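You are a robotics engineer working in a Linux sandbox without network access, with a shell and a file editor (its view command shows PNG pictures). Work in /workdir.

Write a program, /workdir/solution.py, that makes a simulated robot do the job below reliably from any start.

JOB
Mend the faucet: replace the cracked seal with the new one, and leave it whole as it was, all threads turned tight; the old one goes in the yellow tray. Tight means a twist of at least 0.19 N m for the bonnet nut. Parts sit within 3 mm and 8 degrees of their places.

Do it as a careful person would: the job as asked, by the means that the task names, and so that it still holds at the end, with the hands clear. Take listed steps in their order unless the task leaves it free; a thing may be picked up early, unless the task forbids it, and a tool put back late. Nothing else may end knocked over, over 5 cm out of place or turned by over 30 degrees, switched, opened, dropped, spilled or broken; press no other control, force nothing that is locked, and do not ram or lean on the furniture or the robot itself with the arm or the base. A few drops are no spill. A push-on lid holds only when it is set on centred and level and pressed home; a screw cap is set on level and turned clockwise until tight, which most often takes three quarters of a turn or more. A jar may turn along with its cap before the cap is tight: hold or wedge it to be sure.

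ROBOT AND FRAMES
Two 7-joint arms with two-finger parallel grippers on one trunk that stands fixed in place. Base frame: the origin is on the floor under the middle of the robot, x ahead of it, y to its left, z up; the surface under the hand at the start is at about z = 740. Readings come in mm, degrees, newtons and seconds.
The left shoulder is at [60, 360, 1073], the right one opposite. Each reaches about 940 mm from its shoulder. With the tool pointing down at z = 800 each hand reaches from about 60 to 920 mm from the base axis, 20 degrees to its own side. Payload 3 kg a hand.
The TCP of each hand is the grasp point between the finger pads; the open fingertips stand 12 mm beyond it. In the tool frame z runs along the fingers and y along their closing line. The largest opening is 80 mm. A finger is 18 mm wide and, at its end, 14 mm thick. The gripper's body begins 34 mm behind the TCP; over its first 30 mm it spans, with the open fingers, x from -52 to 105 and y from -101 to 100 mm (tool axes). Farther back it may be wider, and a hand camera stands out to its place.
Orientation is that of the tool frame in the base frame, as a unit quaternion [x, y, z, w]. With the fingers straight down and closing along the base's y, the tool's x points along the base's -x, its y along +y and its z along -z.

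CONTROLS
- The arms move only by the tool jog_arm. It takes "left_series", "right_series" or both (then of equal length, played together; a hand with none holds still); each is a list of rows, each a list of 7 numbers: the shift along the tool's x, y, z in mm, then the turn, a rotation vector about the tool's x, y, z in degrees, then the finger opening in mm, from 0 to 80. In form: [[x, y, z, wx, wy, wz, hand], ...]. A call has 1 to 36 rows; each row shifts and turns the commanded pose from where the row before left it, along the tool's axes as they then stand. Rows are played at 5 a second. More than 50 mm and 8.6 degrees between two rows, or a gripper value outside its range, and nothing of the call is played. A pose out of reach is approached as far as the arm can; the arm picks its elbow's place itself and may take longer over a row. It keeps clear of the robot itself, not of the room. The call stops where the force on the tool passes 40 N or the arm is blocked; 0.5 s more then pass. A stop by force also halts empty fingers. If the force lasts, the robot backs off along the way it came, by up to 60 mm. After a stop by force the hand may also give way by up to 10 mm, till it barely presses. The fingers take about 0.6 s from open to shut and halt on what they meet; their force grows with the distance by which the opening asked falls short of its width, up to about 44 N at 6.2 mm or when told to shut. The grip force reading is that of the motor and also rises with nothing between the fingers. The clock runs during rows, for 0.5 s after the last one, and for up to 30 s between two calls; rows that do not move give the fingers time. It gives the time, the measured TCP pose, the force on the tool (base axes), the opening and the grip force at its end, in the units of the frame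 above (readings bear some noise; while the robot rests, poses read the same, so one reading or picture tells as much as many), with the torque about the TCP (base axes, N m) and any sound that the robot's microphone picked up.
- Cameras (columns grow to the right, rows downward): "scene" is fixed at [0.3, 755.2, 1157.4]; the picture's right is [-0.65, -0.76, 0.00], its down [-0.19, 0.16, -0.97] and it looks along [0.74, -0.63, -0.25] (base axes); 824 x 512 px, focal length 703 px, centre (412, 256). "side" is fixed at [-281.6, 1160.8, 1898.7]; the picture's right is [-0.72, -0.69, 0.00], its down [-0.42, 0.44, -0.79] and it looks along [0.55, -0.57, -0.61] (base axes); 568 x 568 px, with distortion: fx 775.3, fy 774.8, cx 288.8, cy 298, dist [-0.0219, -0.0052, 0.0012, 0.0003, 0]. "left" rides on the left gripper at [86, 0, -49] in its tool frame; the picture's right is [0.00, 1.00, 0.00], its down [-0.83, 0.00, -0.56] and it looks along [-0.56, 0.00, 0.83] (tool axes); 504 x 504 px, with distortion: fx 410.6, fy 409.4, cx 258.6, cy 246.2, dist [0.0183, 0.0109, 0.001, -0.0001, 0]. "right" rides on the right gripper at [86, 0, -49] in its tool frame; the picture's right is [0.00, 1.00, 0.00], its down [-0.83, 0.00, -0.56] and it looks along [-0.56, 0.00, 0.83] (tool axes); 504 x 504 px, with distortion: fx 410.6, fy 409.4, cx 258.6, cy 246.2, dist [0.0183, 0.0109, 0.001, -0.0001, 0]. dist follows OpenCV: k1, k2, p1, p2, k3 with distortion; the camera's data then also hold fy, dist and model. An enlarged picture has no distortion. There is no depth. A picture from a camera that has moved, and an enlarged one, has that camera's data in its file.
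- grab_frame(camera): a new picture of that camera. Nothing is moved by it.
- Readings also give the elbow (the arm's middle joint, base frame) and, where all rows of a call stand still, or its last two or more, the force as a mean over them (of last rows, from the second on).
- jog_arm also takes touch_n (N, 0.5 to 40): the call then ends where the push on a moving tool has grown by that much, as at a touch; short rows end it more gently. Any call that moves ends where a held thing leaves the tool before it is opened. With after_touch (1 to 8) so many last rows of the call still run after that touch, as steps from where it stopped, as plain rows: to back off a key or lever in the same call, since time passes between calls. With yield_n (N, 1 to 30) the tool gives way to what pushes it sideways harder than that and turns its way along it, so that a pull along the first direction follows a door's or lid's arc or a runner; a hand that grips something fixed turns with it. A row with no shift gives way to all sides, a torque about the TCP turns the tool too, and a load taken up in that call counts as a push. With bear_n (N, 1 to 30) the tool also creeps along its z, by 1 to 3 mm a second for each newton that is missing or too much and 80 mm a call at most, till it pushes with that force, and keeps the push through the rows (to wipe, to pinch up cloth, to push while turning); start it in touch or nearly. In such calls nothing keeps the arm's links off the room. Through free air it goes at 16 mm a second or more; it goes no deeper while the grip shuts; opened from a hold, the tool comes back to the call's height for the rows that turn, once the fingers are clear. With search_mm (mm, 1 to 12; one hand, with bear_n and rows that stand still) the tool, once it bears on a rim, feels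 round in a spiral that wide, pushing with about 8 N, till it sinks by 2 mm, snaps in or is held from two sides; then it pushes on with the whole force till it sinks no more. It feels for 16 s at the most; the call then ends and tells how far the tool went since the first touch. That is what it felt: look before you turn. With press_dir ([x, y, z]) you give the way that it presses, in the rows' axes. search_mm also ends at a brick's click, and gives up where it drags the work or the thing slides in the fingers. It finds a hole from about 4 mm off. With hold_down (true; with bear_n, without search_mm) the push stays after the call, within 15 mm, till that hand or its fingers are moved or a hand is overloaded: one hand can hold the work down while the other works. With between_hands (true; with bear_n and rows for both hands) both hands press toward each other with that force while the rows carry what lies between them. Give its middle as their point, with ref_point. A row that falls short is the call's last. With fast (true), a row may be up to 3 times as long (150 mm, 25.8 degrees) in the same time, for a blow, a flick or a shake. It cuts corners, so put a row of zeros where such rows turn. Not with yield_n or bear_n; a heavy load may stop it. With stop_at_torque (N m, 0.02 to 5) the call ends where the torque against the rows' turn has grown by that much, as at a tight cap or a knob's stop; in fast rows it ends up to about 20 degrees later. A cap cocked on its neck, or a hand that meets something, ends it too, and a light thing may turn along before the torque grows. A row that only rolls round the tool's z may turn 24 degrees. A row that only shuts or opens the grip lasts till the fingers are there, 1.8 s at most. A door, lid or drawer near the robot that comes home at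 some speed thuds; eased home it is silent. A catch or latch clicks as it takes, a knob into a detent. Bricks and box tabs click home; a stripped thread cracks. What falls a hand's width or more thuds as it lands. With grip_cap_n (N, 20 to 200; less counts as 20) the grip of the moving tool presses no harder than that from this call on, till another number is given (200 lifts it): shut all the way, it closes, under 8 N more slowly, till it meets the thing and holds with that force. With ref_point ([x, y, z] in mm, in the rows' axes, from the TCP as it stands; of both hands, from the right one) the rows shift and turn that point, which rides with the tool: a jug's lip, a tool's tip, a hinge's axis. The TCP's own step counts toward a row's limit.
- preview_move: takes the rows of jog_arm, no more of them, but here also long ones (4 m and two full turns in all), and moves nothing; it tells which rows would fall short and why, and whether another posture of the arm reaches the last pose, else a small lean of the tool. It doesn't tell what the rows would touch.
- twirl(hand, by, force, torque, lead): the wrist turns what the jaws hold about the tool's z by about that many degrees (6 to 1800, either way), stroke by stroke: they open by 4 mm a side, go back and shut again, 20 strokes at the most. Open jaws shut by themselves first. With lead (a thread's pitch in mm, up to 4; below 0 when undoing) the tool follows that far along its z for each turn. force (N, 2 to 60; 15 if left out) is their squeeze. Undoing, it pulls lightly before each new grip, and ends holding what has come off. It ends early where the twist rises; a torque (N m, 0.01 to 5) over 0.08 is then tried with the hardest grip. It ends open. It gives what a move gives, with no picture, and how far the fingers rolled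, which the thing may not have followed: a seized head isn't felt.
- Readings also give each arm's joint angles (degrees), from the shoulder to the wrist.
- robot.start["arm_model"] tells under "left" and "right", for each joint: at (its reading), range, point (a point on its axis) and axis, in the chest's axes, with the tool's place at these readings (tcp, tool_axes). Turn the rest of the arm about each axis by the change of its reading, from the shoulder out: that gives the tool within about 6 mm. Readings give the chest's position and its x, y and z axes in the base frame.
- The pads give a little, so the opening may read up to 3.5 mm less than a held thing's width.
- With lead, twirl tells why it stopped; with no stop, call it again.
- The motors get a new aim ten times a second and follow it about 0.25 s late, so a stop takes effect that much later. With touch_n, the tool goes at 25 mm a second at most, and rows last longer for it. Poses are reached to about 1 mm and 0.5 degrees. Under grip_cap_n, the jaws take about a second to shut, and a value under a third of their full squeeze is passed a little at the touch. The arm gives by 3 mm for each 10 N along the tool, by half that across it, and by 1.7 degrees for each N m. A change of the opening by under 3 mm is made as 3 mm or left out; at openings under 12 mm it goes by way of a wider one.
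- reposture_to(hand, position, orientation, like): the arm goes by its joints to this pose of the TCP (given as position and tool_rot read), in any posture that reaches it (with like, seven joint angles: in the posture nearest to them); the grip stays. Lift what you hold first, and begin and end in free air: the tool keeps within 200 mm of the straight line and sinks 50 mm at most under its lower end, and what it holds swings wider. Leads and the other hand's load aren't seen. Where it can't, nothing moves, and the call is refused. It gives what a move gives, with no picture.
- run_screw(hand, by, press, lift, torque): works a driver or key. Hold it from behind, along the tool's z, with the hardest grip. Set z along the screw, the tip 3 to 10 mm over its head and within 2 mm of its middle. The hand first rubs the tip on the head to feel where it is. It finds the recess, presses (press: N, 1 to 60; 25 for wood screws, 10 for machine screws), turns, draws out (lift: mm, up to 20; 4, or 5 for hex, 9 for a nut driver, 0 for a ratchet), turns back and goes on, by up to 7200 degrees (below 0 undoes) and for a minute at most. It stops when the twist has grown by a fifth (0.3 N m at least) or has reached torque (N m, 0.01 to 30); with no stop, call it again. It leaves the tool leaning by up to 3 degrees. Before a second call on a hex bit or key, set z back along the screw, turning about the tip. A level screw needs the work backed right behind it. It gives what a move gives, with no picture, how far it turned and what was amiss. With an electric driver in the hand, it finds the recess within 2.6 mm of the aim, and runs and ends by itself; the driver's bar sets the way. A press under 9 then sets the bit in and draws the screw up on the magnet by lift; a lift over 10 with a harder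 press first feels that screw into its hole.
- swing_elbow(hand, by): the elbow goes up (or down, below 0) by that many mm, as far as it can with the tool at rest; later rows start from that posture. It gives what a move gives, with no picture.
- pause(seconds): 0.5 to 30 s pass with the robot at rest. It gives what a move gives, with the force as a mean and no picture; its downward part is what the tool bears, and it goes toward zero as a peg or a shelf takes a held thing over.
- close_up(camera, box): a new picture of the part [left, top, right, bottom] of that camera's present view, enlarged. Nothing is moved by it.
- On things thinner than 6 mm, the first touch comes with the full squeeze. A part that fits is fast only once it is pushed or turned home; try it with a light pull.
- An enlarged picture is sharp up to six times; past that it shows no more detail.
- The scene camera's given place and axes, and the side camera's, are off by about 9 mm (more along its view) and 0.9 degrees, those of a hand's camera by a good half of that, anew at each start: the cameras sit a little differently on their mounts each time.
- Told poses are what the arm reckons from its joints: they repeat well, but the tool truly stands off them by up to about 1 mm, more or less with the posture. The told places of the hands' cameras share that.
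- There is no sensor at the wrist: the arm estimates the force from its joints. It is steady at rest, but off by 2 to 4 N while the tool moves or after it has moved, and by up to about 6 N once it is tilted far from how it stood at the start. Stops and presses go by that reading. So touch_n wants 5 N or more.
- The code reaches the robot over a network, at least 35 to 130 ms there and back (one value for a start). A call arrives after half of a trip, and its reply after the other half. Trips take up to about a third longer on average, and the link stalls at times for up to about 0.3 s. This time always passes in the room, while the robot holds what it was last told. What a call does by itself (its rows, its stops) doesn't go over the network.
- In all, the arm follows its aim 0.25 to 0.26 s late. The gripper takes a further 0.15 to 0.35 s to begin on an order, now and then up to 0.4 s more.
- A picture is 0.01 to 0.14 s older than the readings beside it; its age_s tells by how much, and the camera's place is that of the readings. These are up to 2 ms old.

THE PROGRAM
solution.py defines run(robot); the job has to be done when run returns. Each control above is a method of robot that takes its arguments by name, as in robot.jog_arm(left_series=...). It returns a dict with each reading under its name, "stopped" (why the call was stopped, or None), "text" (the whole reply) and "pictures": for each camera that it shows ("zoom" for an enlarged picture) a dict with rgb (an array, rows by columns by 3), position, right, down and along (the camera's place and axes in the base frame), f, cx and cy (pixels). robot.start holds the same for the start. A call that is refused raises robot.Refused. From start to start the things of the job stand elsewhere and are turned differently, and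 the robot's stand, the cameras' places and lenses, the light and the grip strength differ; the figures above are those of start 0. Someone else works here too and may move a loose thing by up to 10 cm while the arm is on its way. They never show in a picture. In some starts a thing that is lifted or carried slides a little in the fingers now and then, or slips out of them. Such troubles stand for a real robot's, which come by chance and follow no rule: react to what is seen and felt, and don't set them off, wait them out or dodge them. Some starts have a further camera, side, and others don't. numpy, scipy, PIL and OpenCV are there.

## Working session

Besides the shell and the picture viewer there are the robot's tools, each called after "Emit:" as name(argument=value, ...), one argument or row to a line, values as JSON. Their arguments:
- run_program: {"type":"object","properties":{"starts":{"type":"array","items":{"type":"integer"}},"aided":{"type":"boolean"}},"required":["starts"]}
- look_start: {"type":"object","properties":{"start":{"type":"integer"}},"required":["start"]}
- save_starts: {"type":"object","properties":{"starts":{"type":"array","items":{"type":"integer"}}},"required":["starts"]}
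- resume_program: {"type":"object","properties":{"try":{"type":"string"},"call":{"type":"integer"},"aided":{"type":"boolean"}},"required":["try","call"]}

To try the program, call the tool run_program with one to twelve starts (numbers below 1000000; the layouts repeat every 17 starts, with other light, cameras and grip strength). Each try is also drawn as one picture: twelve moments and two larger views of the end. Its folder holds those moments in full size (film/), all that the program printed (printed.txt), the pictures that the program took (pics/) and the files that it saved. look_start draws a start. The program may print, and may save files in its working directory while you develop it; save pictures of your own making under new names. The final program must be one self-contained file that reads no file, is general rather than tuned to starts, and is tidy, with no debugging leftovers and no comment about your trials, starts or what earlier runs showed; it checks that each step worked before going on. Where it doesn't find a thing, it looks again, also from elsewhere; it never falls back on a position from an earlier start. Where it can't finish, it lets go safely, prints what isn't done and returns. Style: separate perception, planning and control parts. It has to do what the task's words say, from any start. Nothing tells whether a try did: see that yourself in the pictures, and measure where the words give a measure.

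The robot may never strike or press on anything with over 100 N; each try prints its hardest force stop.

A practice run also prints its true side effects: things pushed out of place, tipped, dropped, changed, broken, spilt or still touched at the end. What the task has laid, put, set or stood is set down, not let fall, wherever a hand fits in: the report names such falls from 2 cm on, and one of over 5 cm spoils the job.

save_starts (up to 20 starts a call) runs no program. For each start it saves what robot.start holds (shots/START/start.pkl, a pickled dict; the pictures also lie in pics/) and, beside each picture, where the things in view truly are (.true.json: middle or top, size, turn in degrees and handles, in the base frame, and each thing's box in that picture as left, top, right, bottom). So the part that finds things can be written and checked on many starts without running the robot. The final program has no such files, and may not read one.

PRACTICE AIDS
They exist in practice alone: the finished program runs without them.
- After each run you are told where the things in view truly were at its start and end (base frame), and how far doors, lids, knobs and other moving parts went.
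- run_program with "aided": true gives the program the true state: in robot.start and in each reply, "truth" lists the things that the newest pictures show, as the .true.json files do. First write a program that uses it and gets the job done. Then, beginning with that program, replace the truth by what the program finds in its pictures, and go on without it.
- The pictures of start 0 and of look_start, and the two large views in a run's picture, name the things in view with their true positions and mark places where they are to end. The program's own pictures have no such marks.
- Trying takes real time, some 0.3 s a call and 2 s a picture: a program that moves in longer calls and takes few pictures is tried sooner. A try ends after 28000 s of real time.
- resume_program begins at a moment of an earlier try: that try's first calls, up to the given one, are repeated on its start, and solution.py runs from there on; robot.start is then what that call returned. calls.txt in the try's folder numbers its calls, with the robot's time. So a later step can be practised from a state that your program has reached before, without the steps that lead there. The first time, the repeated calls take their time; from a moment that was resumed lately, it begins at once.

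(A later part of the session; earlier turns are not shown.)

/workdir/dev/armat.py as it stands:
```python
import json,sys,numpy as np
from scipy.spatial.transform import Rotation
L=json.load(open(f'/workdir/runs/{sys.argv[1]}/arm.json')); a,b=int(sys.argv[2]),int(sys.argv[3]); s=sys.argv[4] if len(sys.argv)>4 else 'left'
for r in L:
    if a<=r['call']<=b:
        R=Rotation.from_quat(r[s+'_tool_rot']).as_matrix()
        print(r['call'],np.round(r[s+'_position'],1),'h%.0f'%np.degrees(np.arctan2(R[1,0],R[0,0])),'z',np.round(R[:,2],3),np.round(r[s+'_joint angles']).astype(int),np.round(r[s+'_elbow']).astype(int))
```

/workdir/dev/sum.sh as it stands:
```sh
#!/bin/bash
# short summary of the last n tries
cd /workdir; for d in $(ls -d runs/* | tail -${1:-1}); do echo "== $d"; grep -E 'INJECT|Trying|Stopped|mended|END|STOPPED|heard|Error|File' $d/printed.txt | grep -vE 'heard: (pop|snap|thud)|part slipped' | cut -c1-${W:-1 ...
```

```bash
cd /workdir; H=14 W=110 dev/sum.sh 12 | grep -v END
```

```text
== runs/075_start126
      1 Trying again: the new seal is not where it should be
      1 The faucet is mended.
== runs/075_start131
      1 The faucet is mended.
== runs/075_start132
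      1 Trying again: the cracked seal is not where it should be
      1 The faucet is mended.
== runs/075_start133
      1 The faucet is mended.
== runs/075_start134
      1 Trying again: the new seal does not go in
      1 Trying again: the new seal is not where it should be
      1    STOPPED 206 stopped in row 2 (left hand): the held thing left the tool; the comman
      1 Trying again: the new seal is not in the fingers as it should be
      1    STOPPED 244 stopped in row 2 (left hand): the held thing left the tool; the comman
      1 Trying again: the new seal does not go in
      1    STOPPED 296 stopped in row 2 (left hand): the held thing left the tool; the comman
      1    STOPPED 360 stopped in row 3 (left hand): it sank and bears again, or is held from two sides; the commanded
      1 Trying again: the cartridge does not go in
      1 The faucet is mended.
== runs/075_start135
      1 Trying again: the nut does not come away
      1 The faucet is mended.
== runs/075_start136
      1 Trying again: the nut does not come away
      1    STOPPED 177 stopped in row 2 (left hand): the held thing left the tool; the comman
      1    STOPPED 179 stopped in row 2 (left hand): the held thing left the tool; the comman
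      1    STOPPED 181 stopped in row 2 (left hand): the held thing left the tool; the comman
      1    STOPPED 183 stopped in row 2 (left hand): the held thing left the tool; the comman
      1    STOPPED 185 stopped in row 2 (left hand): the held thing left the tool; the comman
      1    STOPPED 187 stopped in row 2 (left hand): the held thing left the tool; the comman
      1 Trying again: the fingers did not close on the new seal
      1    STOPPED 205 stopped in row 2 (left hand): the held thing left the tool; the comman
      1    STOPPED 207 stopped in row 2 (left hand): the held thing left the tool; the comman
      1    STOPPED 209 stopped in row 2 (left hand): the held thing left the tool; the comman
      1    STOPPED 211 stopped in row 2 (left hand): the held thing left the tool; the comman
      1    STOPPED 213 stopped in row 2 (left hand): the held thing left the tool; the comman
      1    STOPPED 215 stopped in row 2 (left hand): the held thing left the tool; the comman
== runs/075_start137
      1 The faucet is mended.
== runs/075_start138
      1 Trying again: the new seal is not in the fingers as it should be
      1    STOPPED 181 stopped in row 3 (left hand): it sank and bears again, or is held from two sides; the commanded
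      1 The faucet is mended.
== runs/075_start139
      1    STOPPED 160 stopped in row 3 (left hand): it sank and bears again, or is held from two sides; the commanded
      1    STOPPED 177 stopped in row 7 (left hand): the held thing left the tool; the comman
      1    STOPPED 197 stopped in row 19 (left hand): the held thing left the tool; the comma
      1 Trying again: the arm fell short of its goal
      6 Trying again: the left hand does not get clear of the table
      1 Stopped: the left hand does not get clear of the table. Not done: put on the nut, put on the sleeve, put on th
== runs/075_start140
      1 The faucet is mended.
== runs/075_start141
      1 The faucet is mended.
```

```bash
cd /workdir; sed -n '/STEP put_on nut/,$p' runs/075_start139/printed.txt | cut -c1-130 | head -42; python3 dev/armat.py 075_start139 205 241 | cut -c1-130
```

```text
STEP put_on nut c167 t454 cpu58
  169 trk nut s0.66 (480.3 -64.3 740.1) h-126 t0.1 E(-0.7 -0.4 -0.4)
  171 trk nut s0.67 (480.3 -64.0 739.8) h-126 t0.2 E(-0.7 -0.1 -0.7)
  173 feel l (0.5 -0.3 35.3)>(0.4 -0.1 0.0) h84 l0 w69.5
  175 feel l (0.3 -0.2 -15.9)>(-0.0 -0.1 -0.1) h84 l0 w46.4
  176 held nut s0.74 (480.2 -64.1 756.3) h-126 t0.2 E(-0.7 -0.1 0.8) mv(0.3 -0.0 0.6)
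   STOPPED 177 stopped in row 7 (left hand): the held thing left the tool; the comman
Trying again: the part slipped out of the fingers
  183 id nut s0.54 (575.4 -74.0 762.2) h-139 t90.3 E(1.3 -2.1 -2.0) 4s
  187 id nut s0.66 (573.9 -72.0 764.1) h42 t89.9 E(-0.2 -0.0 0.1) 7s
  189 trk nut s0.72 (574.1 -71.8 764.5) h-138 t89.9 E(-0.0 0.2 0.6)
  191 trk nut s0.72 (573.9 -71.8 764.3) h-138 t89.9 E(-0.2 0.2 0.4)
  193 feel l (0.4 0.2 34.6)>(-0.1 0.0 0.2) h-48 l0 w69.5
  195 feel l (-0.4 -0.4 -15.5)>(-0.2 -0.4 -0.1) h-48 l0 w47.5
  196 held nut s0.84 (574.4 -71.7 780.3) h-138 t89.9 E(0.3 0.2 1.4) mv(0.9 0.9 0.3)
   STOPPED 197 stopped in row 19 (left hand): the held thing left the tool; the comma
Trying again: the part slipped out of the fingers
  203 id nut s0.74 (414.9 26.0 764.4) h137 t91.1 E(0.5 0.6 -0.2) 3s
  207 id nut s0.69 (414.9 25.5 763.4) h123 t89.8 E(0.3 0.4 -0.5) 7s
  209 trk nut s0.68 (414.7 25.2 764.5) h-54 t90.0 E(0.1 0.1 0.5)
  211 trk nut s0.68 (414.8 25.5 764.0) h-54 t90.0 E(0.2 0.5 0.1)
  213 feel l (0.3 -0.2 35.7)>(0.3 -0.3 0.6) h36 l0 w69.9
  215 feel l (0.4 -0.2 -15.4)>(0.2 -0.4 0.2) h36 l0 w46.7
  216 held nut s0.82 (414.8 25.3 778.7) h-53 t89.2 E(0.2 0.2 0.1) mv(0.1 -0.2 -0.8)
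  218 held nut s0.84 (419.0 -36.3 766.4) h54 t1.5 E(-0.6 -0.5 0.9) mv(-0.5 -0.6 0.7)
  220 feel l (0.7 0.3 14.9)>(0.9 -0.1 5.3) h81 l89 w46.7 touch
  224 trk nut s0.65 (421.1 -34.2 740.0) h54 t0.3 E(0.1 0.9 -0.5)
Trying again: the arm fell short of its goal
Trying again: the left hand does not get clear of the table
Trying again: the left hand does not get clear of the table
Trying again: the left hand does not get clear of the table
Trying again: the left hand does not get clear of the table
Trying again: the left hand does not get clear of the table
Trying again: the left hand does not get clear of the table
Stopped: the left hand does not get clear of the table. Not done: put on the nut, put on the sleeve, put on the handle, see that t
END calls 241 t581 cpu88 elbow-362.9
                                                                                                                                  
206 [447.1  74.4 908.2] h80 z [ 0.01   0.087 -0.996] [ 16   5  22 139 -10  39 -55] [ 154  302 1380]
208 [462.9  60.4 808.7] h36 z [ 0.  0. -1.] [ 11  23  23 136 -22  24 -92] [ 244  291 1334]
210 [462.2  59.  810.1] h36 z [ 0.001 -0.002 -1.   ] [ 11  23  23 136 -21  24 -92] [ 243  291 1335]
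212 [463.   59.7 799.8] h36 z [ 0.001 -0.002 -1.   ] [ 12  24  22 135 -23  23 -91] [ 250  288 1329]
213 [463.   59.6 764.7] h36 z [ 0.001 -0.002 -1.   ] [ 15  30  18 134 -27  20 -88] [ 271  277 1308]
214 [463.1  59.7 764.7] h36 z [ 0.001 -0.002 -1.   ] [ 15  30  18 134 -27  20 -88] [ 271  277 1308]
215 [462.9  59.5 780.3] h36 z [ 0.003 -0.001 -1.   ] [ 14  28  20 134 -25  21 -89] [ 262  283 1317]
217 [419.7 -36.3 824.8] h74 z [ 0.16   0.987 -0.015] [ 66  68  -2  66 -43 124 -31] [ 196   66 1113]
219 [420.9 -35.6 809. ] h97 z [ 0.16   0.987 -0.01 ] [ 66  71  -2  64 -43 124 -30] [ 196   64 1098]
220 [421.1 -36.  799.4] h99 z [ 0.159  0.987 -0.008] [ 66  73  -2  62 -43 124 -30] [ 197   64 1089]
221 [420.4 -35.9 799.8] h97 z [ 0.161  0.987 -0.01 ] [ 66  72  -2  62 -43 124 -30] [ 197   64 1090]
222 [420.4 -35.9 799.9] h91 z [ 0.161  0.987 -0.011] [ 66  72  -2  62 -43 124 -30] [ 197   64 1090]
223 [413.8 -81.  800.2] h95 z [ 0.159  0.987 -0.012] [ 69  87  -5  35 -44 134 -40] [ 181   64 1006]
225 [411.7 -85.  799.9] h70 z [ 0.16   0.987 -0.011] [ 70  94  -8  25 -44 137 -46] [177  72 972]
226 [411.1 -85.4 799.9] h72 z [ 0.162  0.987 -0.013] [ 70  93  -9  25 -44 137 -45] [177  72 973]
227 [410.4 -85.9 800. ] h76 z [ 0.162  0.987 -0.012] [ 70  93  -9  25 -43 137 -45] [176  72 973]
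228 [409.8 -86.5 800.3] h77 z [ 0.164  0.986 -0.014] [ 71  93  -9  25 -43 137 -45] [176  71 974]
229 [408.8 -87.1 800.4] h77 z [ 0.164  0.986 -0.014] [ 71  93 -10  25 -43 137 -45] [175  71 974]
230 [408.8 -87.8 800.2] h74 z [ 0.164  0.986 -0.015] [ 71  93 -10  25 -42 137 -45] [175  71 974]
231 [407.8 -88.8 800.3] h73 z [ 0.169  0.985 -0.018] [ 71  93 -10  25 -42 137 -46] [175  70 975]
232 [407.7 -89.2 801.4] h76 z [ 0.168  0.986 -0.019] [ 71  93 -11  25 -41 137 -46] [174  70 975]
233 [407.8 -89.1 801.2] h78 z [ 0.169  0.985 -0.016] [ 71  93 -11  25 -41 137 -46] [174  70 975]
234 [407.5 -90.2 801.5] h76 z [ 0.172  0.985 -0.019] [ 72  93 -12  25 -40 136 -46] [174  70 975]
235 [406.5 -90.7 801.7] h76 z [ 0.172  0.985 -0.019] [ 72  93 -13  25 -40 136 -46] [173  70 976]
236 [405.4 -91.4 801.8] h79 z [ 0.173  0.985 -0.02 ] [ 72  93 -13  25 -39 136 -46] [173  69 976]
237 [404.8 -92.  801.8] h79 z [ 0.173  0.985 -0.02 ] [ 72  93 -14  25 -39 136 -46] [173  69 976]
238 [404.8 -92.  801.8] h79 z [ 0.175  0.984 -0.018] [ 72  93 -14  25 -39 136 -46] [173  69 976]
239 [404.3 -92.8 802.2] h80 z [ 0.175  0.984 -0.022] [ 73  93 -14  26 -38 136 -46] [172  69 976]
240 [403.7 -93.4 802.3] h77 z [ 0.176  0.984 -0.023] [ 73  93 -15  26 -38 136 -46] [172  69 976]
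241 [403.6 -93.3 802.2] h75 z [ 0.177  0.984 -0.022] [ 73  93 -15  26 -38 136 -46] [172  69 976]
```

```bash
cd /workdir; sed -n '/STEP put_on new/,/STEP put_on cart/p' runs/075_start136/printed.txt | grep -v STOPPED | cut -c1-110 | head -40; echo; sed -n '/STEP put_on new/,/STEP put_on ring/p' runs/075_start134/printed.txt | cut -c1-105
```

```text
STEP put_on new seal c170 t454 cpu54
  172 trk new seal s0.88 (673.5 -53.5 740.1) h5 t0.0 E(-0.5 -0.5 0.7)
  174 trk new seal s0.87 (673.4 -53.2 740.0) h5 t0.0 E(-0.6 -0.2 0.6)
  176 feel l (-0.2 -0.1 35.4)>(0.3 -0.1 -0.1) h120 l0 w56.0
  189 feel l (0.0 0.0 0.0)>(0.0 0.0 -0.1) h120 l0 w40.3
Trying again: the fingers did not close on the new seal
  194 id new seal s0.55 (673.6 -53.4 740.0) h-176 t0.0 E(-0.4 -0.4 0.6) 6s
  198 id new seal s0.71 (673.0 -53.4 740.0) h4 t0.0 E(-1.0 -0.4 0.6) 12s
  200 trk new seal s0.86 (673.0 -53.7 740.2) h4 t0.1 E(-1.0 -0.7 0.8)
  202 trk new seal s0.87 (672.9 -53.5 740.1) h4 t0.1 E(-1.1 -0.5 0.7)
  204 feel l (-0.4 0.0 35.6)>(0.0 0.0 0.1) h120 l0 w56.0
  217 feel l (0.0 0.0 0.0)>(0.0 0.0 0.0) h120 l0 w40.3
Trying again: the fingers did not close on the new seal
  222 id new seal s0.56 (673.4 -54.4 740.0) h1 t0.0 E(0.4 -0.4 0.6) 5s
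  226 id new seal s0.71 (672.8 -54.0 740.1) h2 t0.0 E(-0.2 0.0 0.7) 11s
  228 trk new seal s0.86 (672.4 -55.0 740.1) h2 t0.1 E(-0.6 -0.0 -0.3)
  230 trk new seal s-0.02 (672.8 -55.3 740.1) h-31 t0.1 E(3.8 77.7 0.7)
Trying again: the new seal is not where it should be
  232 id new seal s0.57 (668.7 -133.4 740.0) h7 t0.0 E(-0.3 -0.4 0.6) 5s
  236 id new seal s0.69 (668.5 -133.8 739.9) h8 t0.0 E(-0.5 -0.8 0.5) 10s
  238 trk new seal s0.85 (668.5 -133.1 740.0) h7 t0.1 E(-0.5 -0.1 0.6)
  240 trk new seal s0.86 (668.3 -133.1 740.2) h8 t0.2 E(-0.6 -0.1 0.8)
  242 feel l (0.0 0.2 35.3)>(0.0 -0.8 0.0) h8 l0 w56.0
  246 feel l (-0.1 0.0 -16.1)>(0.2 0.1 0.2) h7 l0 w33.0
  247 held new seal s0.80 (668.8 -133.4 756.6) h7 t0.0 E(-0.2 0.6 0.2) mv(0.1 -0.6 0.3)
  249 held new seal s0.74 (668.6 70.7 884.0) h90 t0.2 E(-0.3 -0.3 -0.4) mv(-0.4 0.0 -0.4)
  252 feel l (0.2 -0.3 23.9)>(0.2 -0.3 3.8) h90 l1 w33.8 touch
  257 stk new seal s0.92 (669.2 70.2 856.0) h90 t0.4 E(-0.8 0.2 0.6) off(0.2 -0.1 -0.0)
STEP put_on cartridge c257 t620 cpu114

STEP put_on new seal c141 t411 cpu47
  143 trk new seal s0.82 (582.7 226.5 739.9) h32 t0.1 E(-0.3 -0.5 0.5)
  145 trk new seal s0.81 (582.2 226.7 739.7) h32 t0.1 E(-0.8 -0.3 0.3)
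  147 feel l (0.2 0.0 35.3)>(0.3 -0.2 0.2) h212 l0 w55.5
  149 feel l (0.3 -0.2 -15.8)>(0.0 -0.4 -0.2) h212 l0 w33.0
  150 held new seal s0.75 (582.4 225.7 755.9) h32 t0.3 E(-0.6 -1.3 0.5) mv(0.5 -0.8 0.5)
  152 held new seal s0.68 (669.0 119.6 885.2) h-90 t0.5 E(-1.0 0.6 0.8) mv(-0.3 0.0 0.3)
  155 feel l (0.6 -0.3 24.5)>(0.3 -0.8 18.8) h90 l0 w33.0 touch
  157 held new seal s0.71 (668.6 120.8 881.3) h-88 t7.3 E(-1.3 0.2 0.9) mv(-0.1 0.6 1.1)
  159 held new seal s0.70 (669.7 120.1 884.3) h-91 t0.7 E(-1.3 1.1 0.9) mv(0.2 0.0 0.1)
  162 feel l (-0.2 0.2 24.1)>(-0.3 -0.1 16.6) h90 l8 w33.6 touch
  164 held new seal s0.49 (668.8 120.2 881.3) h-87 t4.9 E(-1.0 0.8 -0.1) tilt13 mv(-0.2 0.4 0.6)
  166 held new seal s0.82 (669.9 119.9 889.4) h-90 t8.6 E(-1.1 0.2 -0.1) mv(0.1 0.7 0.5)
  169 feel l (0.5 0.2 28.1)>(0.5 0.6 18.4) h86 l21 w33.9 touch
  171 held new seal s0.77 (669.6 119.0 884.1) h-90 t0.5 E(-1.4 -0.0 -0.3) mv(-0.0 0.0 0.3)
  173 held new seal s0.62 (669.5 119.4 888.2) h-92 t2.7 E(-0.5 -0.4 0.8) mv(0.4 -0.2 0.4)
  176 feel l (0.1 -0.7 28.1)>(0.6 0.2 9.9) h88 l19 w33.6 touch
  178 held new seal s0.54 (667.5 119.7 881.0) h-90 t8.6 E(-0.7 -0.0 -1.5) tilt3 mv(-0.1 0.7 -3.3)
Trying again: the new seal does not go in
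  180 held new seal s0.60 (667.7 119.1 880.7) h-90 t9.4 E(-0.6 -1.6 -1.8) tilt3 mv(-0.0 0.0 -0.3)
  182 feel l (0.0 -0.2 33.0)>(0.3 0.2 3.1) h42 l28 w33.0 touch
  187 id new seal s0.59 (415.7 -50.8 740.0) h45 t0.0 E(-1.3 0.2 0.6) 6s
  191 id new seal s0.65 (416.3 -50.7 741.0) h45 t0.0 E(-0.7 0.3 1.6) 12s
  193 trk new seal s-0.11 (415.4 -50.2 741.0) h147 t0.0 E(-53.6 41.8 1.6)
Trying again: the new seal is not where it should be
  195 id new seal s0.60 (468.1 -92.3 740.0) h28 t0.0 E(-0.9 -0.3 0.6) 5s
  199 id new seal s0.66 (468.2 -93.1 740.0) h28 t0.0 E(-0.8 -1.1 0.6) 11s
  201 trk new seal s0.83 (468.3 -92.9 740.0) h-152 t0.1 E(-0.7 -0.9 0.6)
  203 trk new seal s0.82 (468.3 -93.0 740.0) h-152 t0.1 E(-0.7 -1.0 0.6)
  205 feel l (-0.1 -0.0 34.5)>(0.2 -0.0 -0.3) h208 l0 w56.1
   STOPPED 206 stopped in row 2 (left hand): the held thing left the tool; the comman
  209 feel l (0.0 0.1 -16.1)>(-0.2 -0.4 -0.2) h208 l0 w33.0
  210 held new seal s0.78 (468.5 -94.2 756.2) h-152 t0.3 E(-0.5 -1.2 -0.2) mv(0.4 -0.8 0.4)
  212 held new seal s0.70 (668.8 119.5 885.2) h90 t0.5 E(-1.1 0.4 0.8) mv(-0.1 0.0 0.1)
  215 feel l (0.1 0.3 24.1)>(0.1 0.1 17.3) h90 l1 w33.0 touch
  217 held new seal s0.53 (668.9 119.3 881.4) h82 t3.0 E(-1.0 0.5 -1.0) tilt5 mv(-0.3 -0.2 0.7)
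  219 held new seal s0.52 (669.4 119.5 884.7) h88 t0.8 E(-0.6 -0.4 -0.7) tilt5 mv(-0.0 -0.0 0.3)
  222 feel l (0.4 0.2 23.4)>(0.3 0.2 16.9) h100 l4 w33.0 touch
  224 held new seal s0.44 (668.4 119.3 880.4) h88 t4.5 E(-1.2 -0.6 -3.0) tilt11 mv(-0.6 -0.1 -0.1)
Trying again: the new seal is not in the fingers as it should be
  226 held new seal s0.44 (670.0 119.7 880.5) h92 t1.9 E(-0.1 -0.2 -2.9) tilt11 mv(0.8 -0.0 0.3)
  228 feel l (-0.3 0.2 31.2)>(0.5 0.7 1.9) h100 l4 w29.1
  233 id new seal s0.58 (415.1 -46.4 740.0) h-76 t0.0 E(-0.9 0.6 0.6) 5s
  237 id new seal s0.67 (415.2 -47.3 740.2) h-77 t0.0 E(-0.8 -0.3 0.8) 10s
  239 trk new seal s0.74 (414.7 -47.0 740.1) h103 t0.1 E(-1.3 -0.0 0.7)
  241 trk new seal s0.73 (415.1 -47.0 739.9) h103 t0.1 E(-0.9 -0.0 0.5)
  243 feel l (-0.4 0.2 34.5)>(0.1 0.6 -0.2) h103 l0 w56.1
   STOPPED 244 stopped in row 2 (left hand): the held thing left the tool; the comman
  247 feel l (0.0 0.0 -16.0)>(0.2 -0.4 0.3) h103 l0 w33.0
  248 held new seal s0.83 (414.1 -48.0 755.9) h103 t0.0 E(-0.9 -1.0 -0.5) mv(-0.8 -0.2 -0.4)
  250 held new seal s0.78 (669.6 118.8 884.4) h91 t0.3 E(-1.4 -0.2 0.0) mv(0.3 0.0 0.3)
  253 feel l (0.3 0.6 24.0)>(0.4 0.6 18.2) h90 l0 w33.0 touch
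  255 held new seal s0.77 (671.1 119.9 882.5) h90 t0.4 E(-0.9 -1.1 0.1) mv(0.5 -0.0 2.1)
  257 held new seal s0.82 (669.5 119.4 883.1) h90 t0.6 E(-0.4 -1.6 -0.3) mv(-0.2 -0.0 -0.4)
  260 feel l (-0.2 -0.1 24.1)>(0.6 -0.2 15.9) h90 l1 w33.6 touch
  262 held new seal s0.83 (667.8 118.8 882.1) h92 t8.7 E(-0.4 -1.5 -0.4) mv(-0.1 -0.7 1.4)
  264 held new seal s0.85 (669.0 119.4 888.7) h91 t0.8 E(-1.1 -0.6 0.3) mv(0.1 0.0 0.4)
  267 feel l (0.3 0.2 28.1)>(-0.3 0.2 8.6) h87 l8 w33.6 touch
  269 held new seal s0.85 (669.2 119.0 883.4) h90 t0.4 E(-0.8 -0.1 -0.0) mv(-0.2 0.0 -0.0)
  271 held new seal s0.78 (669.2 119.8 887.8) h90 t1.3 E(-0.8 0.6 0.4) mv(0.1 0.0 0.7)
  274 feel l (0.0 -0.3 28.1)>(-0.2 -0.1 8.8) h88 l7 w33.6 touch
  276 held new seal s0.82 (669.1 119.8 884.0) h90 t0.9 E(-0.9 -0.3 0.6) mv(0.1 0.0 0.0)
Trying again: the new seal does not go in
  278 held new seal s0.80 (669.1 119.9 883.9) h90 t0.9 E(-0.9 -0.2 0.5) mv(-0.0 -0.0 0.0)
  280 feel l (-0.0 0.2 32.7)>(0.1 -0.2 2.4) h88 l6 w33.3 touch
  285 id new seal s0.59 (414.0 -49.1 740.0) h-90 t0.0 E(-1.0 0.9 0.6) 5s
  289 id new seal s0.64 (414.1 -50.4 739.2) h-90 t0.0 E(-0.9 -0.4 -0.2) 10s
  291 trk new seal s0.75 (414.4 -49.5 739.4) h90 t0.1 E(-0.6 0.5 -0.0)
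  293 trk new seal s0.75 (413.7 -50.1 739.6) h90 t0.1 E(-1.3 -0.1 0.2)
  295 feel l (0.5 -0.1 35.4)>(0.0 -0.7 0.1) h90 l0 w56.1
   STOPPED 296 stopped in row 2 (left hand): the held thing left the tool; the comman
  299 feel l (0.0 0.0 -16.0)>(-0.1 0.1 0.1) h90 l0 w33.0
  300 held new seal s0.75 (412.9 -49.7 756.5) h90 t0.4 E(-1.1 0.3 0.1) mv(-0.9 0.0 0.9)
  302 held new seal s0.75 (669.6 119.3 884.4) h90 t0.3 E(-1.4 -0.6 0.0) mv(0.1 -0.0 -0.2)
  305 feel l (0.1 0.3 23.4)>(-0.2 0.3 17.1) h90 l1 w33.6 touch
  307 held new seal s0.85 (669.7 119.8 880.8) h90 t1.7 E(-1.2 -0.1 0.4) mv(-0.1 -0.1 0.6)
  309 held new seal s0.86 (669.1 119.4 883.7) h90 t0.4 E(-1.0 -0.6 0.3) mv(-0.2 -0.0 -0.5)
  312 feel l (0.5 -0.3 24.5)>(0.0 -0.4 18.3) h91 l2 w33.6 touch
  314 held new seal s0.86 (670.3 120.1 879.8) h90 t0.2 E(-0.6 -0.9 -0.6) mv(0.3 -0.0 0.0)
  316 held new seal s0.84 (669.7 119.9 884.0) h90 t0.5 E(-0.3 -0.1 -0.4) mv(0.1 0.0 0.4)
  319 feel l (0.4 0.3 23.7)>(-0.1 -0.1 4.3) h91 l2 w33.6 touch
  324 stk new seal s0.95 (669.0 119.4 856.2) h90 t0.3 E(-1.0 -0.7 0.8) off(-0.2 0.5 0.2)
STEP put_on cartridge c324 t725 cpu134
  326 trk cartridge s0.38 (565.0 -49.2 739.7) h162 t0.6 E(0.1 -0.9 0.2)
  328 trk cartridge s0.36 (564.3 -49.2 739.7) h167 t0.7 E(-0.6 -0.8 0.2)
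  330 feel l (0.8 0.5 34.5)>(0.3 0.2 -0.2) h167 l0 w55.8
  332 feel l (0.2 0.3 -16.2)>(-0.1 0.2 0.0) h167 l0 w33.3
  333 held cartridge s0.76 (564.0 -49.4 757.0) h169 t0.4 E(-1.2 -1.5 0.5) mv(0.1 -0.2 1.1)
  335 held cartridge s0.76 (670.0 119.7 885.7) h91 t0.5 E(-0.9 0.9 1.2) mv(0.0 -0.4 0.5)
  338 feel l (-0.1 -0.1 15.6)>(0.2 -0.3 11.4) h88 l1 w33.3 touch
  342 held cartridge s0.80 (668.9 120.3 881.3) h92 t0.9 E(-0.6 -0.9 0.8) mv(-0.6 0.3 -0.9)
  345 feel l (-0.5 1.3 15.4)>(-0.4 0.1 10.2) h176 l0 w33.3 touch
  349 held cartridge s0.78 (668.3 121.0 881.7) h93 t0.4 E(-0.6 0.2 1.2) mv(-0.0 -0.4 0.7)
  352 feel l (-0.3 0.1 15.5)>(0.0 -0.5 11.1) h84 l1 w33.3 touch
  356 held cartridge s0.79 (669.0 121.2 880.8) h93 t1.3 E(-0.2 -0.8 0.3) mv(-0.7 -0.2 -1.3)
  359 feel l (-0.3 -0.2 15.7)>(-0.4 -0.0 9.2) h172 l0 w33.3 touch
   STOPPED 360 stopped in row 3 (left hand): it sank and bears again, or is held from two sides; the comm
Trying again: the cartridge does not go in
  363 held cartridge s0.79 (669.3 118.5 881.5) h-179 t1.2 E(-1.1 -0.8 1.0) mv(-0.7 0.2 0.9)
  365 feel l (0.1 0.1 54.4)>(0.7 -0.5 25.3) h172 l2 w33.3 touch
  370 id cartridge s0.43 (565.3 -49.4 739.9) h-13 t0.0 E(-0.7 -0.4 0.4)
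  370 id cartridge s0.05 (565.3 -49.5 739.9) h-11 t0.1 E(-0.7 -0.5 0.4)
  374 id cartridge s0.45 (565.9 -50.1 739.0) h3 t0.2 E(-0.3 -1.2 -0.5) 4s
  374 id cartridge s0.09 (565.8 -50.0 739.4) h4 t0.1 E(-0.3 -1.0 -0.1) 3s
  376 trk cartridge s0.45 (566.3 -50.4 739.7) h-173 t0.1 E(0.3 -1.5 0.2)
  378 trk cartridge s0.48 (565.6 -50.2 739.2) h-172 t0.1 E(-0.4 -1.2 -0.3)
  380 feel l (0.1 -1.0 35.3)>(0.2 -0.9 0.1) h188 l0 w57.0
  382 feel l (-0.2 -0.6 -16.2)>(-0.3 -0.7 0.1) h188 l0 w33.9
  383 held cartridge s0.75 (566.0 -51.5 757.5) h-172 t1.1 E(-1.6 -0.7 0.9) mv(0.7 -1.2 2.3)
  385 held cartridge s0.75 (669.7 119.1 885.0) h90 t0.7 E(-1.2 1.5 1.5) mv(0.3 -0.4 0.0)
  388 feel l (-0.5 0.1 15.6)>(-0.5 0.0 11.3) h91 l1 w33.9 touch
  392 held cartridge s0.81 (668.7 120.7 881.7) h90 t0.9 E(-1.8 -1.4 1.2) mv(-0.2 -0.2 -0.3)
  395 feel l (-0.0 0.7 14.7)>(0.4 -0.1 5.3) h181 l1 w33.9 touch
  400 stk cartridge s0.81 (669.1 119.4 864.5) h89 t0.3 E(-0.9 -0.7 0.0) off(-0.1 0.4 -0.5)
STEP put_on ring c400 t919 cpu153
```

```bash
cd /workdir; ls; wc -l src/*.py; cat src/50_control.py
```

```text
__pycache__
dev
pics
runs
shots
solution.py
src
start0
v
vw.py
  105 src/10_geometry.py
  105 src/15_shapes.py
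  239 src/20_things.py
  341 src/30_perception.py
  332 src/40_planning.py
  148 src/50_control.py
  276 src/60_skills.py
  243 src/70_job.py
 1789 total


# ------------------------------------------------------------------- control

class Trouble(Exception):
    """A step went otherwise than planned; looking again and retrying may mend it."""


class Bump(Trouble):
    """An arm met something that it did not expect."""


class Arm:
    """One arm and its camera. It keeps the pose last commanded (aim) beside the measured one (pose)."""

    def __init__(self, robot, side, planner):
        self.robot, self.side, self.plan, self.reach = robot, side, planner, planner.reach
        self.camera, self.load, self.gap, self.astray = Camera(), None, 80.0, False
        self.read(robot.start)
        self.aim = self.pose

    def read(self, reply):
        rotation = Rotation.from_quat(reply[self.side + "_tool_rot"]).as_matrix()
        self.pose = Pose(reply[self.side + "_position"], rotation)
        self.width = reply[self.side + "_finger_gap"]
        _, _, upper_twist, _, lower_twist, bend, roll = reply[self.side + "_joint angles"]
        self.roll = self.reach.inward * (self.reach.middle_roll - roll)
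        self.contorted = abs(upper_twist) > 65 or abs(lower_twist) > 90 or bend < -10
        return reply["stopped"]

    def look(self):
        picture = self.robot.grab_frame(camera=self.side)["pictures"][self.side]
        return View(picture, self.camera, fingers(self.pose, self.width))

    def play(self, poses, **options):
        """Goes through the poses, one row each; returns why it stopped early, if it did."""
        for first in range(0, len(poses), 36):
            goals = poses[first:first + 36]
            steps = [a.inverse() @ b for a, b in zip([self.aim, *goals], goals)]
            rows = [[*step.p.tolist(), *turn_vector(step.R).tolist(), float(self.gap)] for step in steps]
            stopped = self.read(self.robot.jog_arm(**{self.side + "_series": rows}, **options))
            self.aim = self.pose if stopped else goals[-1]
            if stopped:
                if "blocked" in stopped:
                    self.miss(poses[-1])
                return stopped
        return None

    def miss(self, goal):
        self.aim, self.astray = self.pose, True
        self.plan.missed.append(goal)

    def check_arrival(self):
        if not self.pose.near(self.aim, 6, 3):
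            self.miss(self.aim)
            raise Trouble("the arm fell short of its goal")

    def move(self, *goals, step=35.0):
        """Moves through free air, and lets the aim follow what the arm then measures."""
        poses = self.reach.path([self.aim, *goals], step)
        if self.touching(self.play(poses)):
            raise Bump(f"the {self.side} arm met something on its way")
        self.check_arrival()
        miss, twist = self.pose.p - self.aim.p, turn_vector(self.pose.R @ self.aim.R.T)
        self.aim = self.aim.turned(0.3 * twist).moved(miss * (0.8 if len(poses) * step > 80 else 0.3))

    @staticmethod
    def touching(stopped):
        if stopped and "left the tool" in stopped:
            raise Trouble("the part slipped out of the fingers")
        return bool(stopped)

    def feel(self, goal, force, step=3.0):
        """Moves straight to the goal till it touches; returns whether it did."""
        return self.touching(self.play(self.reach.path([self.aim, goal], step), touch_n=force))

    def shove(self, goal):
        """Goes straight to the goal for as long as what is in the way yields. The aim leads the tool by
        a few millimetres only, which bounds the force and gives a wedged soft part time to creep."""
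        way, passed = self.reach.path([self.aim, goal], 0.2), -1
        while (reached := np.argmin([np.linalg.norm(pose.p - self.pose.p) for pose in way])) > passed:
            passed = reached
            if self.play([way[min(reached + 40, len(way) - 1)]] * 30):
                return

    def search(self):
        """Bears down with what it holds, and feels round in a small spiral till that sinks in."""
        self.touching(self.play([self.aim] * 3, bear_n=8, search_mm=3))
        self.aim = self.pose

    def grip(self, gap):
        """Drives the fingers to an opening and returns the one they come to.
        They can make no small step, so where they are stopped near it they begin anew."""
        for _ in range(6):
            self.gap = gap
            if not self.play([self.aim] * 2):
                break
            if abs(self.width - gap) < 3:
                self.gap = min(gap + 8, 80)
                self.play([self.aim] * 2)
        return self.width

    def unwind(self):
        self.play([self.aim @ upright((0, 0, 0), np.sign(self.roll) * angle) for angle in range(8, 97, 8)])

    def twirl(self, **options):
        """Turns what is between the fingers; returns why it ended. The wrist needs room for the first stroke."""
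        if abs(self.roll) > 130:
            self.unwind()
        stopped = self.read(self.robot.twirl(hand=self.side, **options)) or ""
        self.aim, self.gap = self.pose, min(self.width, 80.0)
        if "passed its limit" in stopped or "blocked" in stopped:
            raise Bump(f"the {self.side} arm met something while it turned")
        return stopped

    def withdraw(self):
        """Gets the hand and its load out from between things, and unwinds a wrist that a twirl left wound up."""
        if not self.plan.free(self.aim, self.width, self.load, 4):
            self.move(self.plan.clear_of(self.aim, self.width, self.load), step=15)
        if abs(self.roll - self.reach.roll(self.aim)) > 180 and not self.contorted:
            self.unwind()

    def travel(self, goal, gap=None):
        """Goes to the goal round whatever is in the way; an empty hand opens to gap meanwhile."""
        self.withdraw()
        self.gap = gap or self.gap
        gap = self.width if self.load else max(self.gap, self.width)
        for distance, step in ((15, 25 if self.load else 35), (4, 10)):
            way = self.plan.route(self.aim, goal, gap, self.load, distance)
            if way:
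                return self.move(*way, step=step)
        self.plan.missed.append(goal)
        raise Trouble(f"the {self.side} hand has no free way to its goal")

    def retire(self):
        """Goes to the rest pose, and by its joints into the posture that it began with.
        A contorted arm may not get through a turn of the tool, so it rises as it is."""
        rest = self.reach.rest
        high = Pose((self.aim.p + rest.p) / 2, self.aim.R).at_height(rest.p[2] - 150)
        for goal in (high, self.aim.raised(150)) if self.contorted else (rest, high):
            with suppress(Trouble):
                self.travel(goal, None if self.load else 80)
                break
        if self.pose.p[2] < TABLE + 200:
            raise Trouble(f"the {self.side} hand does not get clear of the table")
        self.read(self.robot.reposture_to(hand=self.side, position=rest.p.tolist(), like=self.reach.posture,
                                          orientation=Rotation.from_matrix(rest.R).as_quat().tolist()))
        self.aim, self.astray = self.pose, False
```

```bash
cd /workdir; cat src/60_skills.py
```

```text
class Skills:
    """Looking for things, taking them and setting them down, each with its checks."""

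    SEEN, FITS = 0.22, 0.45

    def __init__(self, robot):
        self.robot, self.bench = robot, Bench()
        left, right = Reach(robot.start, "left"), Reach(robot.start, "right")
        self.left = Arm(robot, "left", Planner(self.bench, left, right))
        self.right = Arm(robot, "right", Planner(self.bench, right, left))
        self.arms, self.busy = (self.left, self.right), self.left

    def go(self, arm, goal, gap=None):
        """Sends one arm to the goal, with the other at rest."""
        if self.busy is not arm:
            self.busy.retire()
            self.busy = arm
        arm.travel(goal, gap)

    def look_from(self, arm, pose):
        self.go(arm, pose, 80)
        return arm.look()

    def lookouts(self):
        """High poses from which the hands together see the whole table, then others at a slant."""
        middle = (self.left.reach.rest.p + self.right.reach.rest.p) / 2
        yield self.right, self.right.reach.rest
        yield self.left, self.left.reach.rest
        yield self.left, tool_pose(middle + (80, 40, 0), 180, 14)
        for side, ahead, across in product((0, 70, -70), (280, -80), (140, 420, -100, -300)):
            yield from islice(self.viewpoints(Pose(middle + (ahead, across, 0)).at_height(TABLE).p,
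                                              [side], (520, 430)), 1)

    def viewpoints(self, target, sides, distances):
        choices = ((arm, arm.plan.viewpoint(target, side, distances)) for arm, side in product(self.arms, sides))
        return (choice for choice in choices if choice[1])

    def close_looks(self, target, count, distances=(230, 330)):
        """So many views of the target from near by, from different sides."""
        return [self.look_from(*choice) for choice in islice(self.viewpoints(target, fanned(60), distances), count)]

    @staticmethod
    def recognise(fit, views, thing, *where):
        """Fits each shape that the thing may have, and leaves it with the one that fits best."""
        fits = []
        for shape in thing.shapes:
            thing.shape = shape
            fits.append((*fit(views, thing, *where), shape))
        pose, score, thing.shape = best(fits)
        return pose, score

    def find_on_faucet(self, part):
        """Looks whether a part lies on its own seat, however askew."""
        seat, known = self.bench.seat(part), self.bench.known()
        views = self.close_looks(seat.carry(part.shape.middle), 2)
        headings = np.arange(0, 360, 30) if part.period == 360 else [0]
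        guesses = [pose.turned(UP * heading) for pose in part.perches(seat) for heading in headings]
        pose, score = self.recognise(fit_stacked, views, part, guesses, known, (2, 2, 4, 8, 8, 12))
        if score > self.FITS:
            part.found(pose, fitted=True)

    def find_on_table(self, thing, least):
        """Searches first round the place where the thing was lost, then all over. What seems to be
        the thing has to pass a close look; least is the score that will do where both looks agree."""
        bench, mistaken = self.bench, []
        first = self.close_looks(Pose(thing.middle).at_height(TABLE).p, 1, (380, 300))
        for view in chain(first, (self.look_from(arm, pose) for arm, pose in self.lookouts())):
            bounds = table_bounds([view]) + [(15, 15), (-15, -15)]
            rough, score = self.recognise(identify, [view], thing, bench.known() + mistaken, bounds)
            if score > self.SEEN / 2:
                mistaken.append((thing.shape, rough))
                place = rough.carry(thing.shape.middle)
                views = self.close_looks(place, 2) if ((bounds[0] < place[:2]) & (place[:2] < bounds[1])).all() else []
                if views:
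                    pose, score = self.recognise(identify, views, thing, bench.known(),
                                                 place[:2] + [(-60, -60), (60, 60)], bench.level(place))
                    agrees = pose and np.linalg.norm(pose.carry(thing.shape.middle) - place) < 8
                    if score > (least if agrees else 1.2 * self.SEEN):
                        thing.found(pose)
                        return

    def find(self, thing):
        """Searches for a lost thing, first where it is more likely to have ended. At last a fainter
        likeness will do, since chrome that mirrors the table hardly stands out from it."""
        searches = [partial(self.find_on_table, least=share * self.SEEN) for share in (0.8, 0.5)]
        if self.bench.seat_is_open(thing):
            afar = np.linalg.norm((thing.middle - self.bench.faucet.pose.p)[:2]) > 90
            searches.insert(int(afar), self.find_on_faucet)
        for search in searches:
            search(thing)
            if thing.pose is not None:
                return
        raise Trouble(f"the {thing.name} is nowhere to be seen")

    def measure(self, view, thing, hidden=()):
        """Checks a thing's place in a view; returns by how much that had to change."""
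        known = [*self.bench.known(but=thing), *hidden]
        if thing.fitted:
            pose, score = fit_stacked([view], thing, [thing.pose, *thing.perches(self.bench.seat(thing))], known)
        else:
            pose, score = track(view, thing, known)
        shift = np.linalg.norm(pose.carry(thing.shape.middle) - thing.middle)
        if score < (self.FITS if thing.fitted else self.SEEN / 2 if shift < 3 else self.SEEN):
            thing.lose()
            raise Trouble(f"the {thing.name} is not where it should be")
        thing.pose = thing.alike(pose, thing.pose)
        return shift

    def verify(self, thing):
        for view in self.close_looks(thing.middle, 1):
            self.measure(view, thing)

    def check_hold(self, arm):
        """Looks how the part now sits in the fingers."""
        part, held = arm.load
        pose, score = fit_held(arm.look(), part, arm.pose @ held, self.bench.known())
        touched = all(shape.meets(place, part.shape, pose, 4) for shape, place in fingers(arm.pose, arm.width))
        if score < self.FITS * (1 if part.squeeze else 0.8) or arm.width < part.width - 6 or not touched:
            raise Trouble(f"the {part.name} is not in the fingers as it should be")
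        arm.load = part, part.alike(arm.pose.inverse() @ pose, held)

    def reach_for(self, arm, part, choose):
        """Brings the open fingers round a part; choose gives the grasp for its present pose.
        A loose part has to be seen twice in the same place, since someone may be moving it."""
        choice = choose()
        if choice and not arm.plan.sees(backed(choice[0]), part.middle, part):
            self.verify(part)
            choice = choose()
        for looks in range(6):
            if choice is None:
                break
            self.go(arm, backed(choice[0]), choice[1])
            shift = self.measure(arm.look(), part) if arm.plan.sees(arm.aim, part.middle, part) else 0
            steady = part.fitted or looks > 0 and shift < 1.5
            choice = choose()
            if choice and steady and backed(choice[0]).near(arm.aim, 5, 20):
                self.go(arm, backed(choice[0], HOVER - 10), choice[1])
                if arm.feel(choice[0], 8, step=5):
                    arm.plan.missed += [] if part.fitted else [choice[0]]
                    raise Bump(f"the fingers touched something on their way to the {part.name}")
                arm.check_arrival()
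                return choice
        raise Trouble(f"the {part.name} offers no steady grasp")

    def take(self, arm, part, pull=40):
        """Closes the fingers on the part and eases it off what it rests or sticks on, or else leaves it."""
        held = arm.pose.inverse() @ part.pose
        arm.grip(part.squeeze)
        grasp, arm.load = arm.pose, (part, held)
        part.put(None)
        try:
            if abs(arm.width - part.width + 1) > 4:
                raise Trouble(f"the fingers did not close on the {part.name}")
            if arm.feel(arm.aim.raised(16), pull, step=2):
                raise Trouble(f"the {part.name} does not come away")
            if arm.plan.sees(arm.pose, arm.pose.carry(held.carry(part.shape.middle))):
                self.check_hold(arm)
        except Trouble:
            with suppress(Trouble):
                arm.feel(grasp, 6)
            self.let_go(arm, part.opening)
            part.lose()
            raise

    def let_go(self, arm, gap, fitted=False):
        """Stops pressing, opens the fingers and backs off; the part is taken to stay where it was."""
        (part, held), arm.load = arm.load, None
        part.put(arm.pose @ held, fitted)
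        arm.play([arm.pose.raised(0.5)])
        arm.grip(gap)
        arm.move(backed(arm.aim), step=12)

    def set_down(self, arm, choose):
        """Lowers the load till it touches and lets go; choose gives the placing for the present hold."""
        part = arm.load[0]
        for tool, gap in filter(None, (choose() for _ in range(4))):
            held = arm.load[1]
            self.go(arm, tool.raised(25))
            self.check_hold(arm)
            if arm.load[1].near(held, 2, 4):
                arm.move(tool.raised(10), step=8)
                if arm.feel(tool.raised(-5), 6, step=2) and arm.pose.p[2] > tool.p[2] + 6:
                    raise Trouble(f"something is under the {part.name}")
                self.let_go(arm, gap)
                part.pose = part.settled(part.pose, self.bench.level(part.middle))
                self.measure(arm.look(), part)
                return
        raise Trouble(f"there is no place for the {part.name}")

    def park(self, arm, taker, rest=STANDING):
        def choose():
            plan = partial(arm.plan.parking, arm.load, arm.aim.heading, taker.plan, rest)
            return plan() or plan(give=5)

        self.set_down(arm, choose)

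    def put_aside(self, arm):
        """Empties a hand whose hold is in doubt; what it held has to be looked for afresh."""
        part = arm.load[0]
        if arm.grip(0) > 3:
            with suppress(Trouble):
                self.check_hold(arm)
            choices = (arm.plan.parking(arm.load, arm.aim.heading, arm.plan, rest) for rest in part.rests)
            for tool, _ in islice(filter(None, choices), 1):
                self.go(arm, tool.raised(30))
        self.lower_and_leave(arm)

    def lower_and_leave(self, arm):
        """Lowers whatever is in the fingers till it bears on something, and lets go."""
        part = arm.load[0]
        if arm.width > 3:
            arm.feel(arm.aim.at_height(TABLE + 12), 8)
        self.let_go(arm, part.opening)
        part.lose()

    def dislodge(self, part):
        """Works a hemmed-in part out with a fingertip; a push is surer than a drag, and a square one runs truest."""
        shifts = [] if part.fitted else self.left.plan.slides(part, [arm.plan for arm in self.arms])
        for dip, shift, askew, arm in product((0, 3), shifts, (0, 10, -10), self.arms):
            if arm.plan.stroke(part, shift, askew, dip):
                first, _, last = self.reach_for(arm, part, lambda: arm.plan.stroke(part, shift, askew, dip))
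                if dip:
                    arm.feel(first.raised(-10), 5, step=1.5)
                    arm.play([arm.pose.raised(-dip - 0.5)] * 2)
                arm.shove(last.raised(arm.aim.p[2] - first.p[2]))
                part.pose = part.pose.moved(shift - unit(shift) * np.linalg.norm(last.p - arm.pose.p))
                arm.move(backed(arm.pose), step=12)
                return self.verify(part)
        part.lose()
        raise Trouble(f"neither hand can get at the {part.name}")

    def shift(self, part, taker, searches=(UPRIGHT,), rests=(STANDING,)):
        """Sets a part down at a clear spot, in the first way that either hand can; returns whether one can."""
        def choose():
            return next(((grasp, gap) for grasp, gap in arm.plan.grasps(part, part.pose, *search) if arm.plan.parking(
                (part, grasp.inverse() @ part.pose), grasp.heading, taker.plan, rest)), None)

        for search, rest, arm in product(searches, rests, self.arms):
            if choose():
                self.reach_for(arm, part, choose)
                self.take(arm, part)
                self.park(arm, taker, rest)
                return True
        return False

    def make_ready(self, part, taker):
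        """Moves and turns a part, or the parts that crowd it, till the taker has a plain grasp of it."""
        crowd = (other for other in self.bench.loose_near(part.middle, 110) if other is not part
                 and not any(any(arm.plan.grasps(part, part.pose, *UPRIGHT)) for arm in self.arms))
        for _ in range(6):
            if any(taker.plan.plain_grasps(part, part.pose)):
                return
            if not (self.shift(part, taker) or any(self.shift(other, self.left) for other in crowd)
                    or self.shift(part, taker, SEARCHES, part.rests)):
                self.dislodge(part)
        raise Trouble(f"the {part.name} does not come to stand within reach")

    def reach_plainly(self, arm, part):
        self.make_ready(part, arm)
        self.reach_for(arm, part, lambda: next(arm.plan.plain_grasps(part, part.pose), None))

    def regain(self, bumped):
        """Straightens and empties the busy arm, checks what it may have bumped, and finds what was lost."""
        arm = self.busy
        suspects = self.bench.loose_near(arm.pose.p, 160) if bumped else ()
        if arm.contorted or arm.astray and not arm.load:
            arm.retire()
        if arm.load:
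            self.put_aside(arm)
        for part in suspects:
            with suppress(Trouble):
                self.verify(part)
        for thing in self.bench.lost():
            self.find(thing)
```

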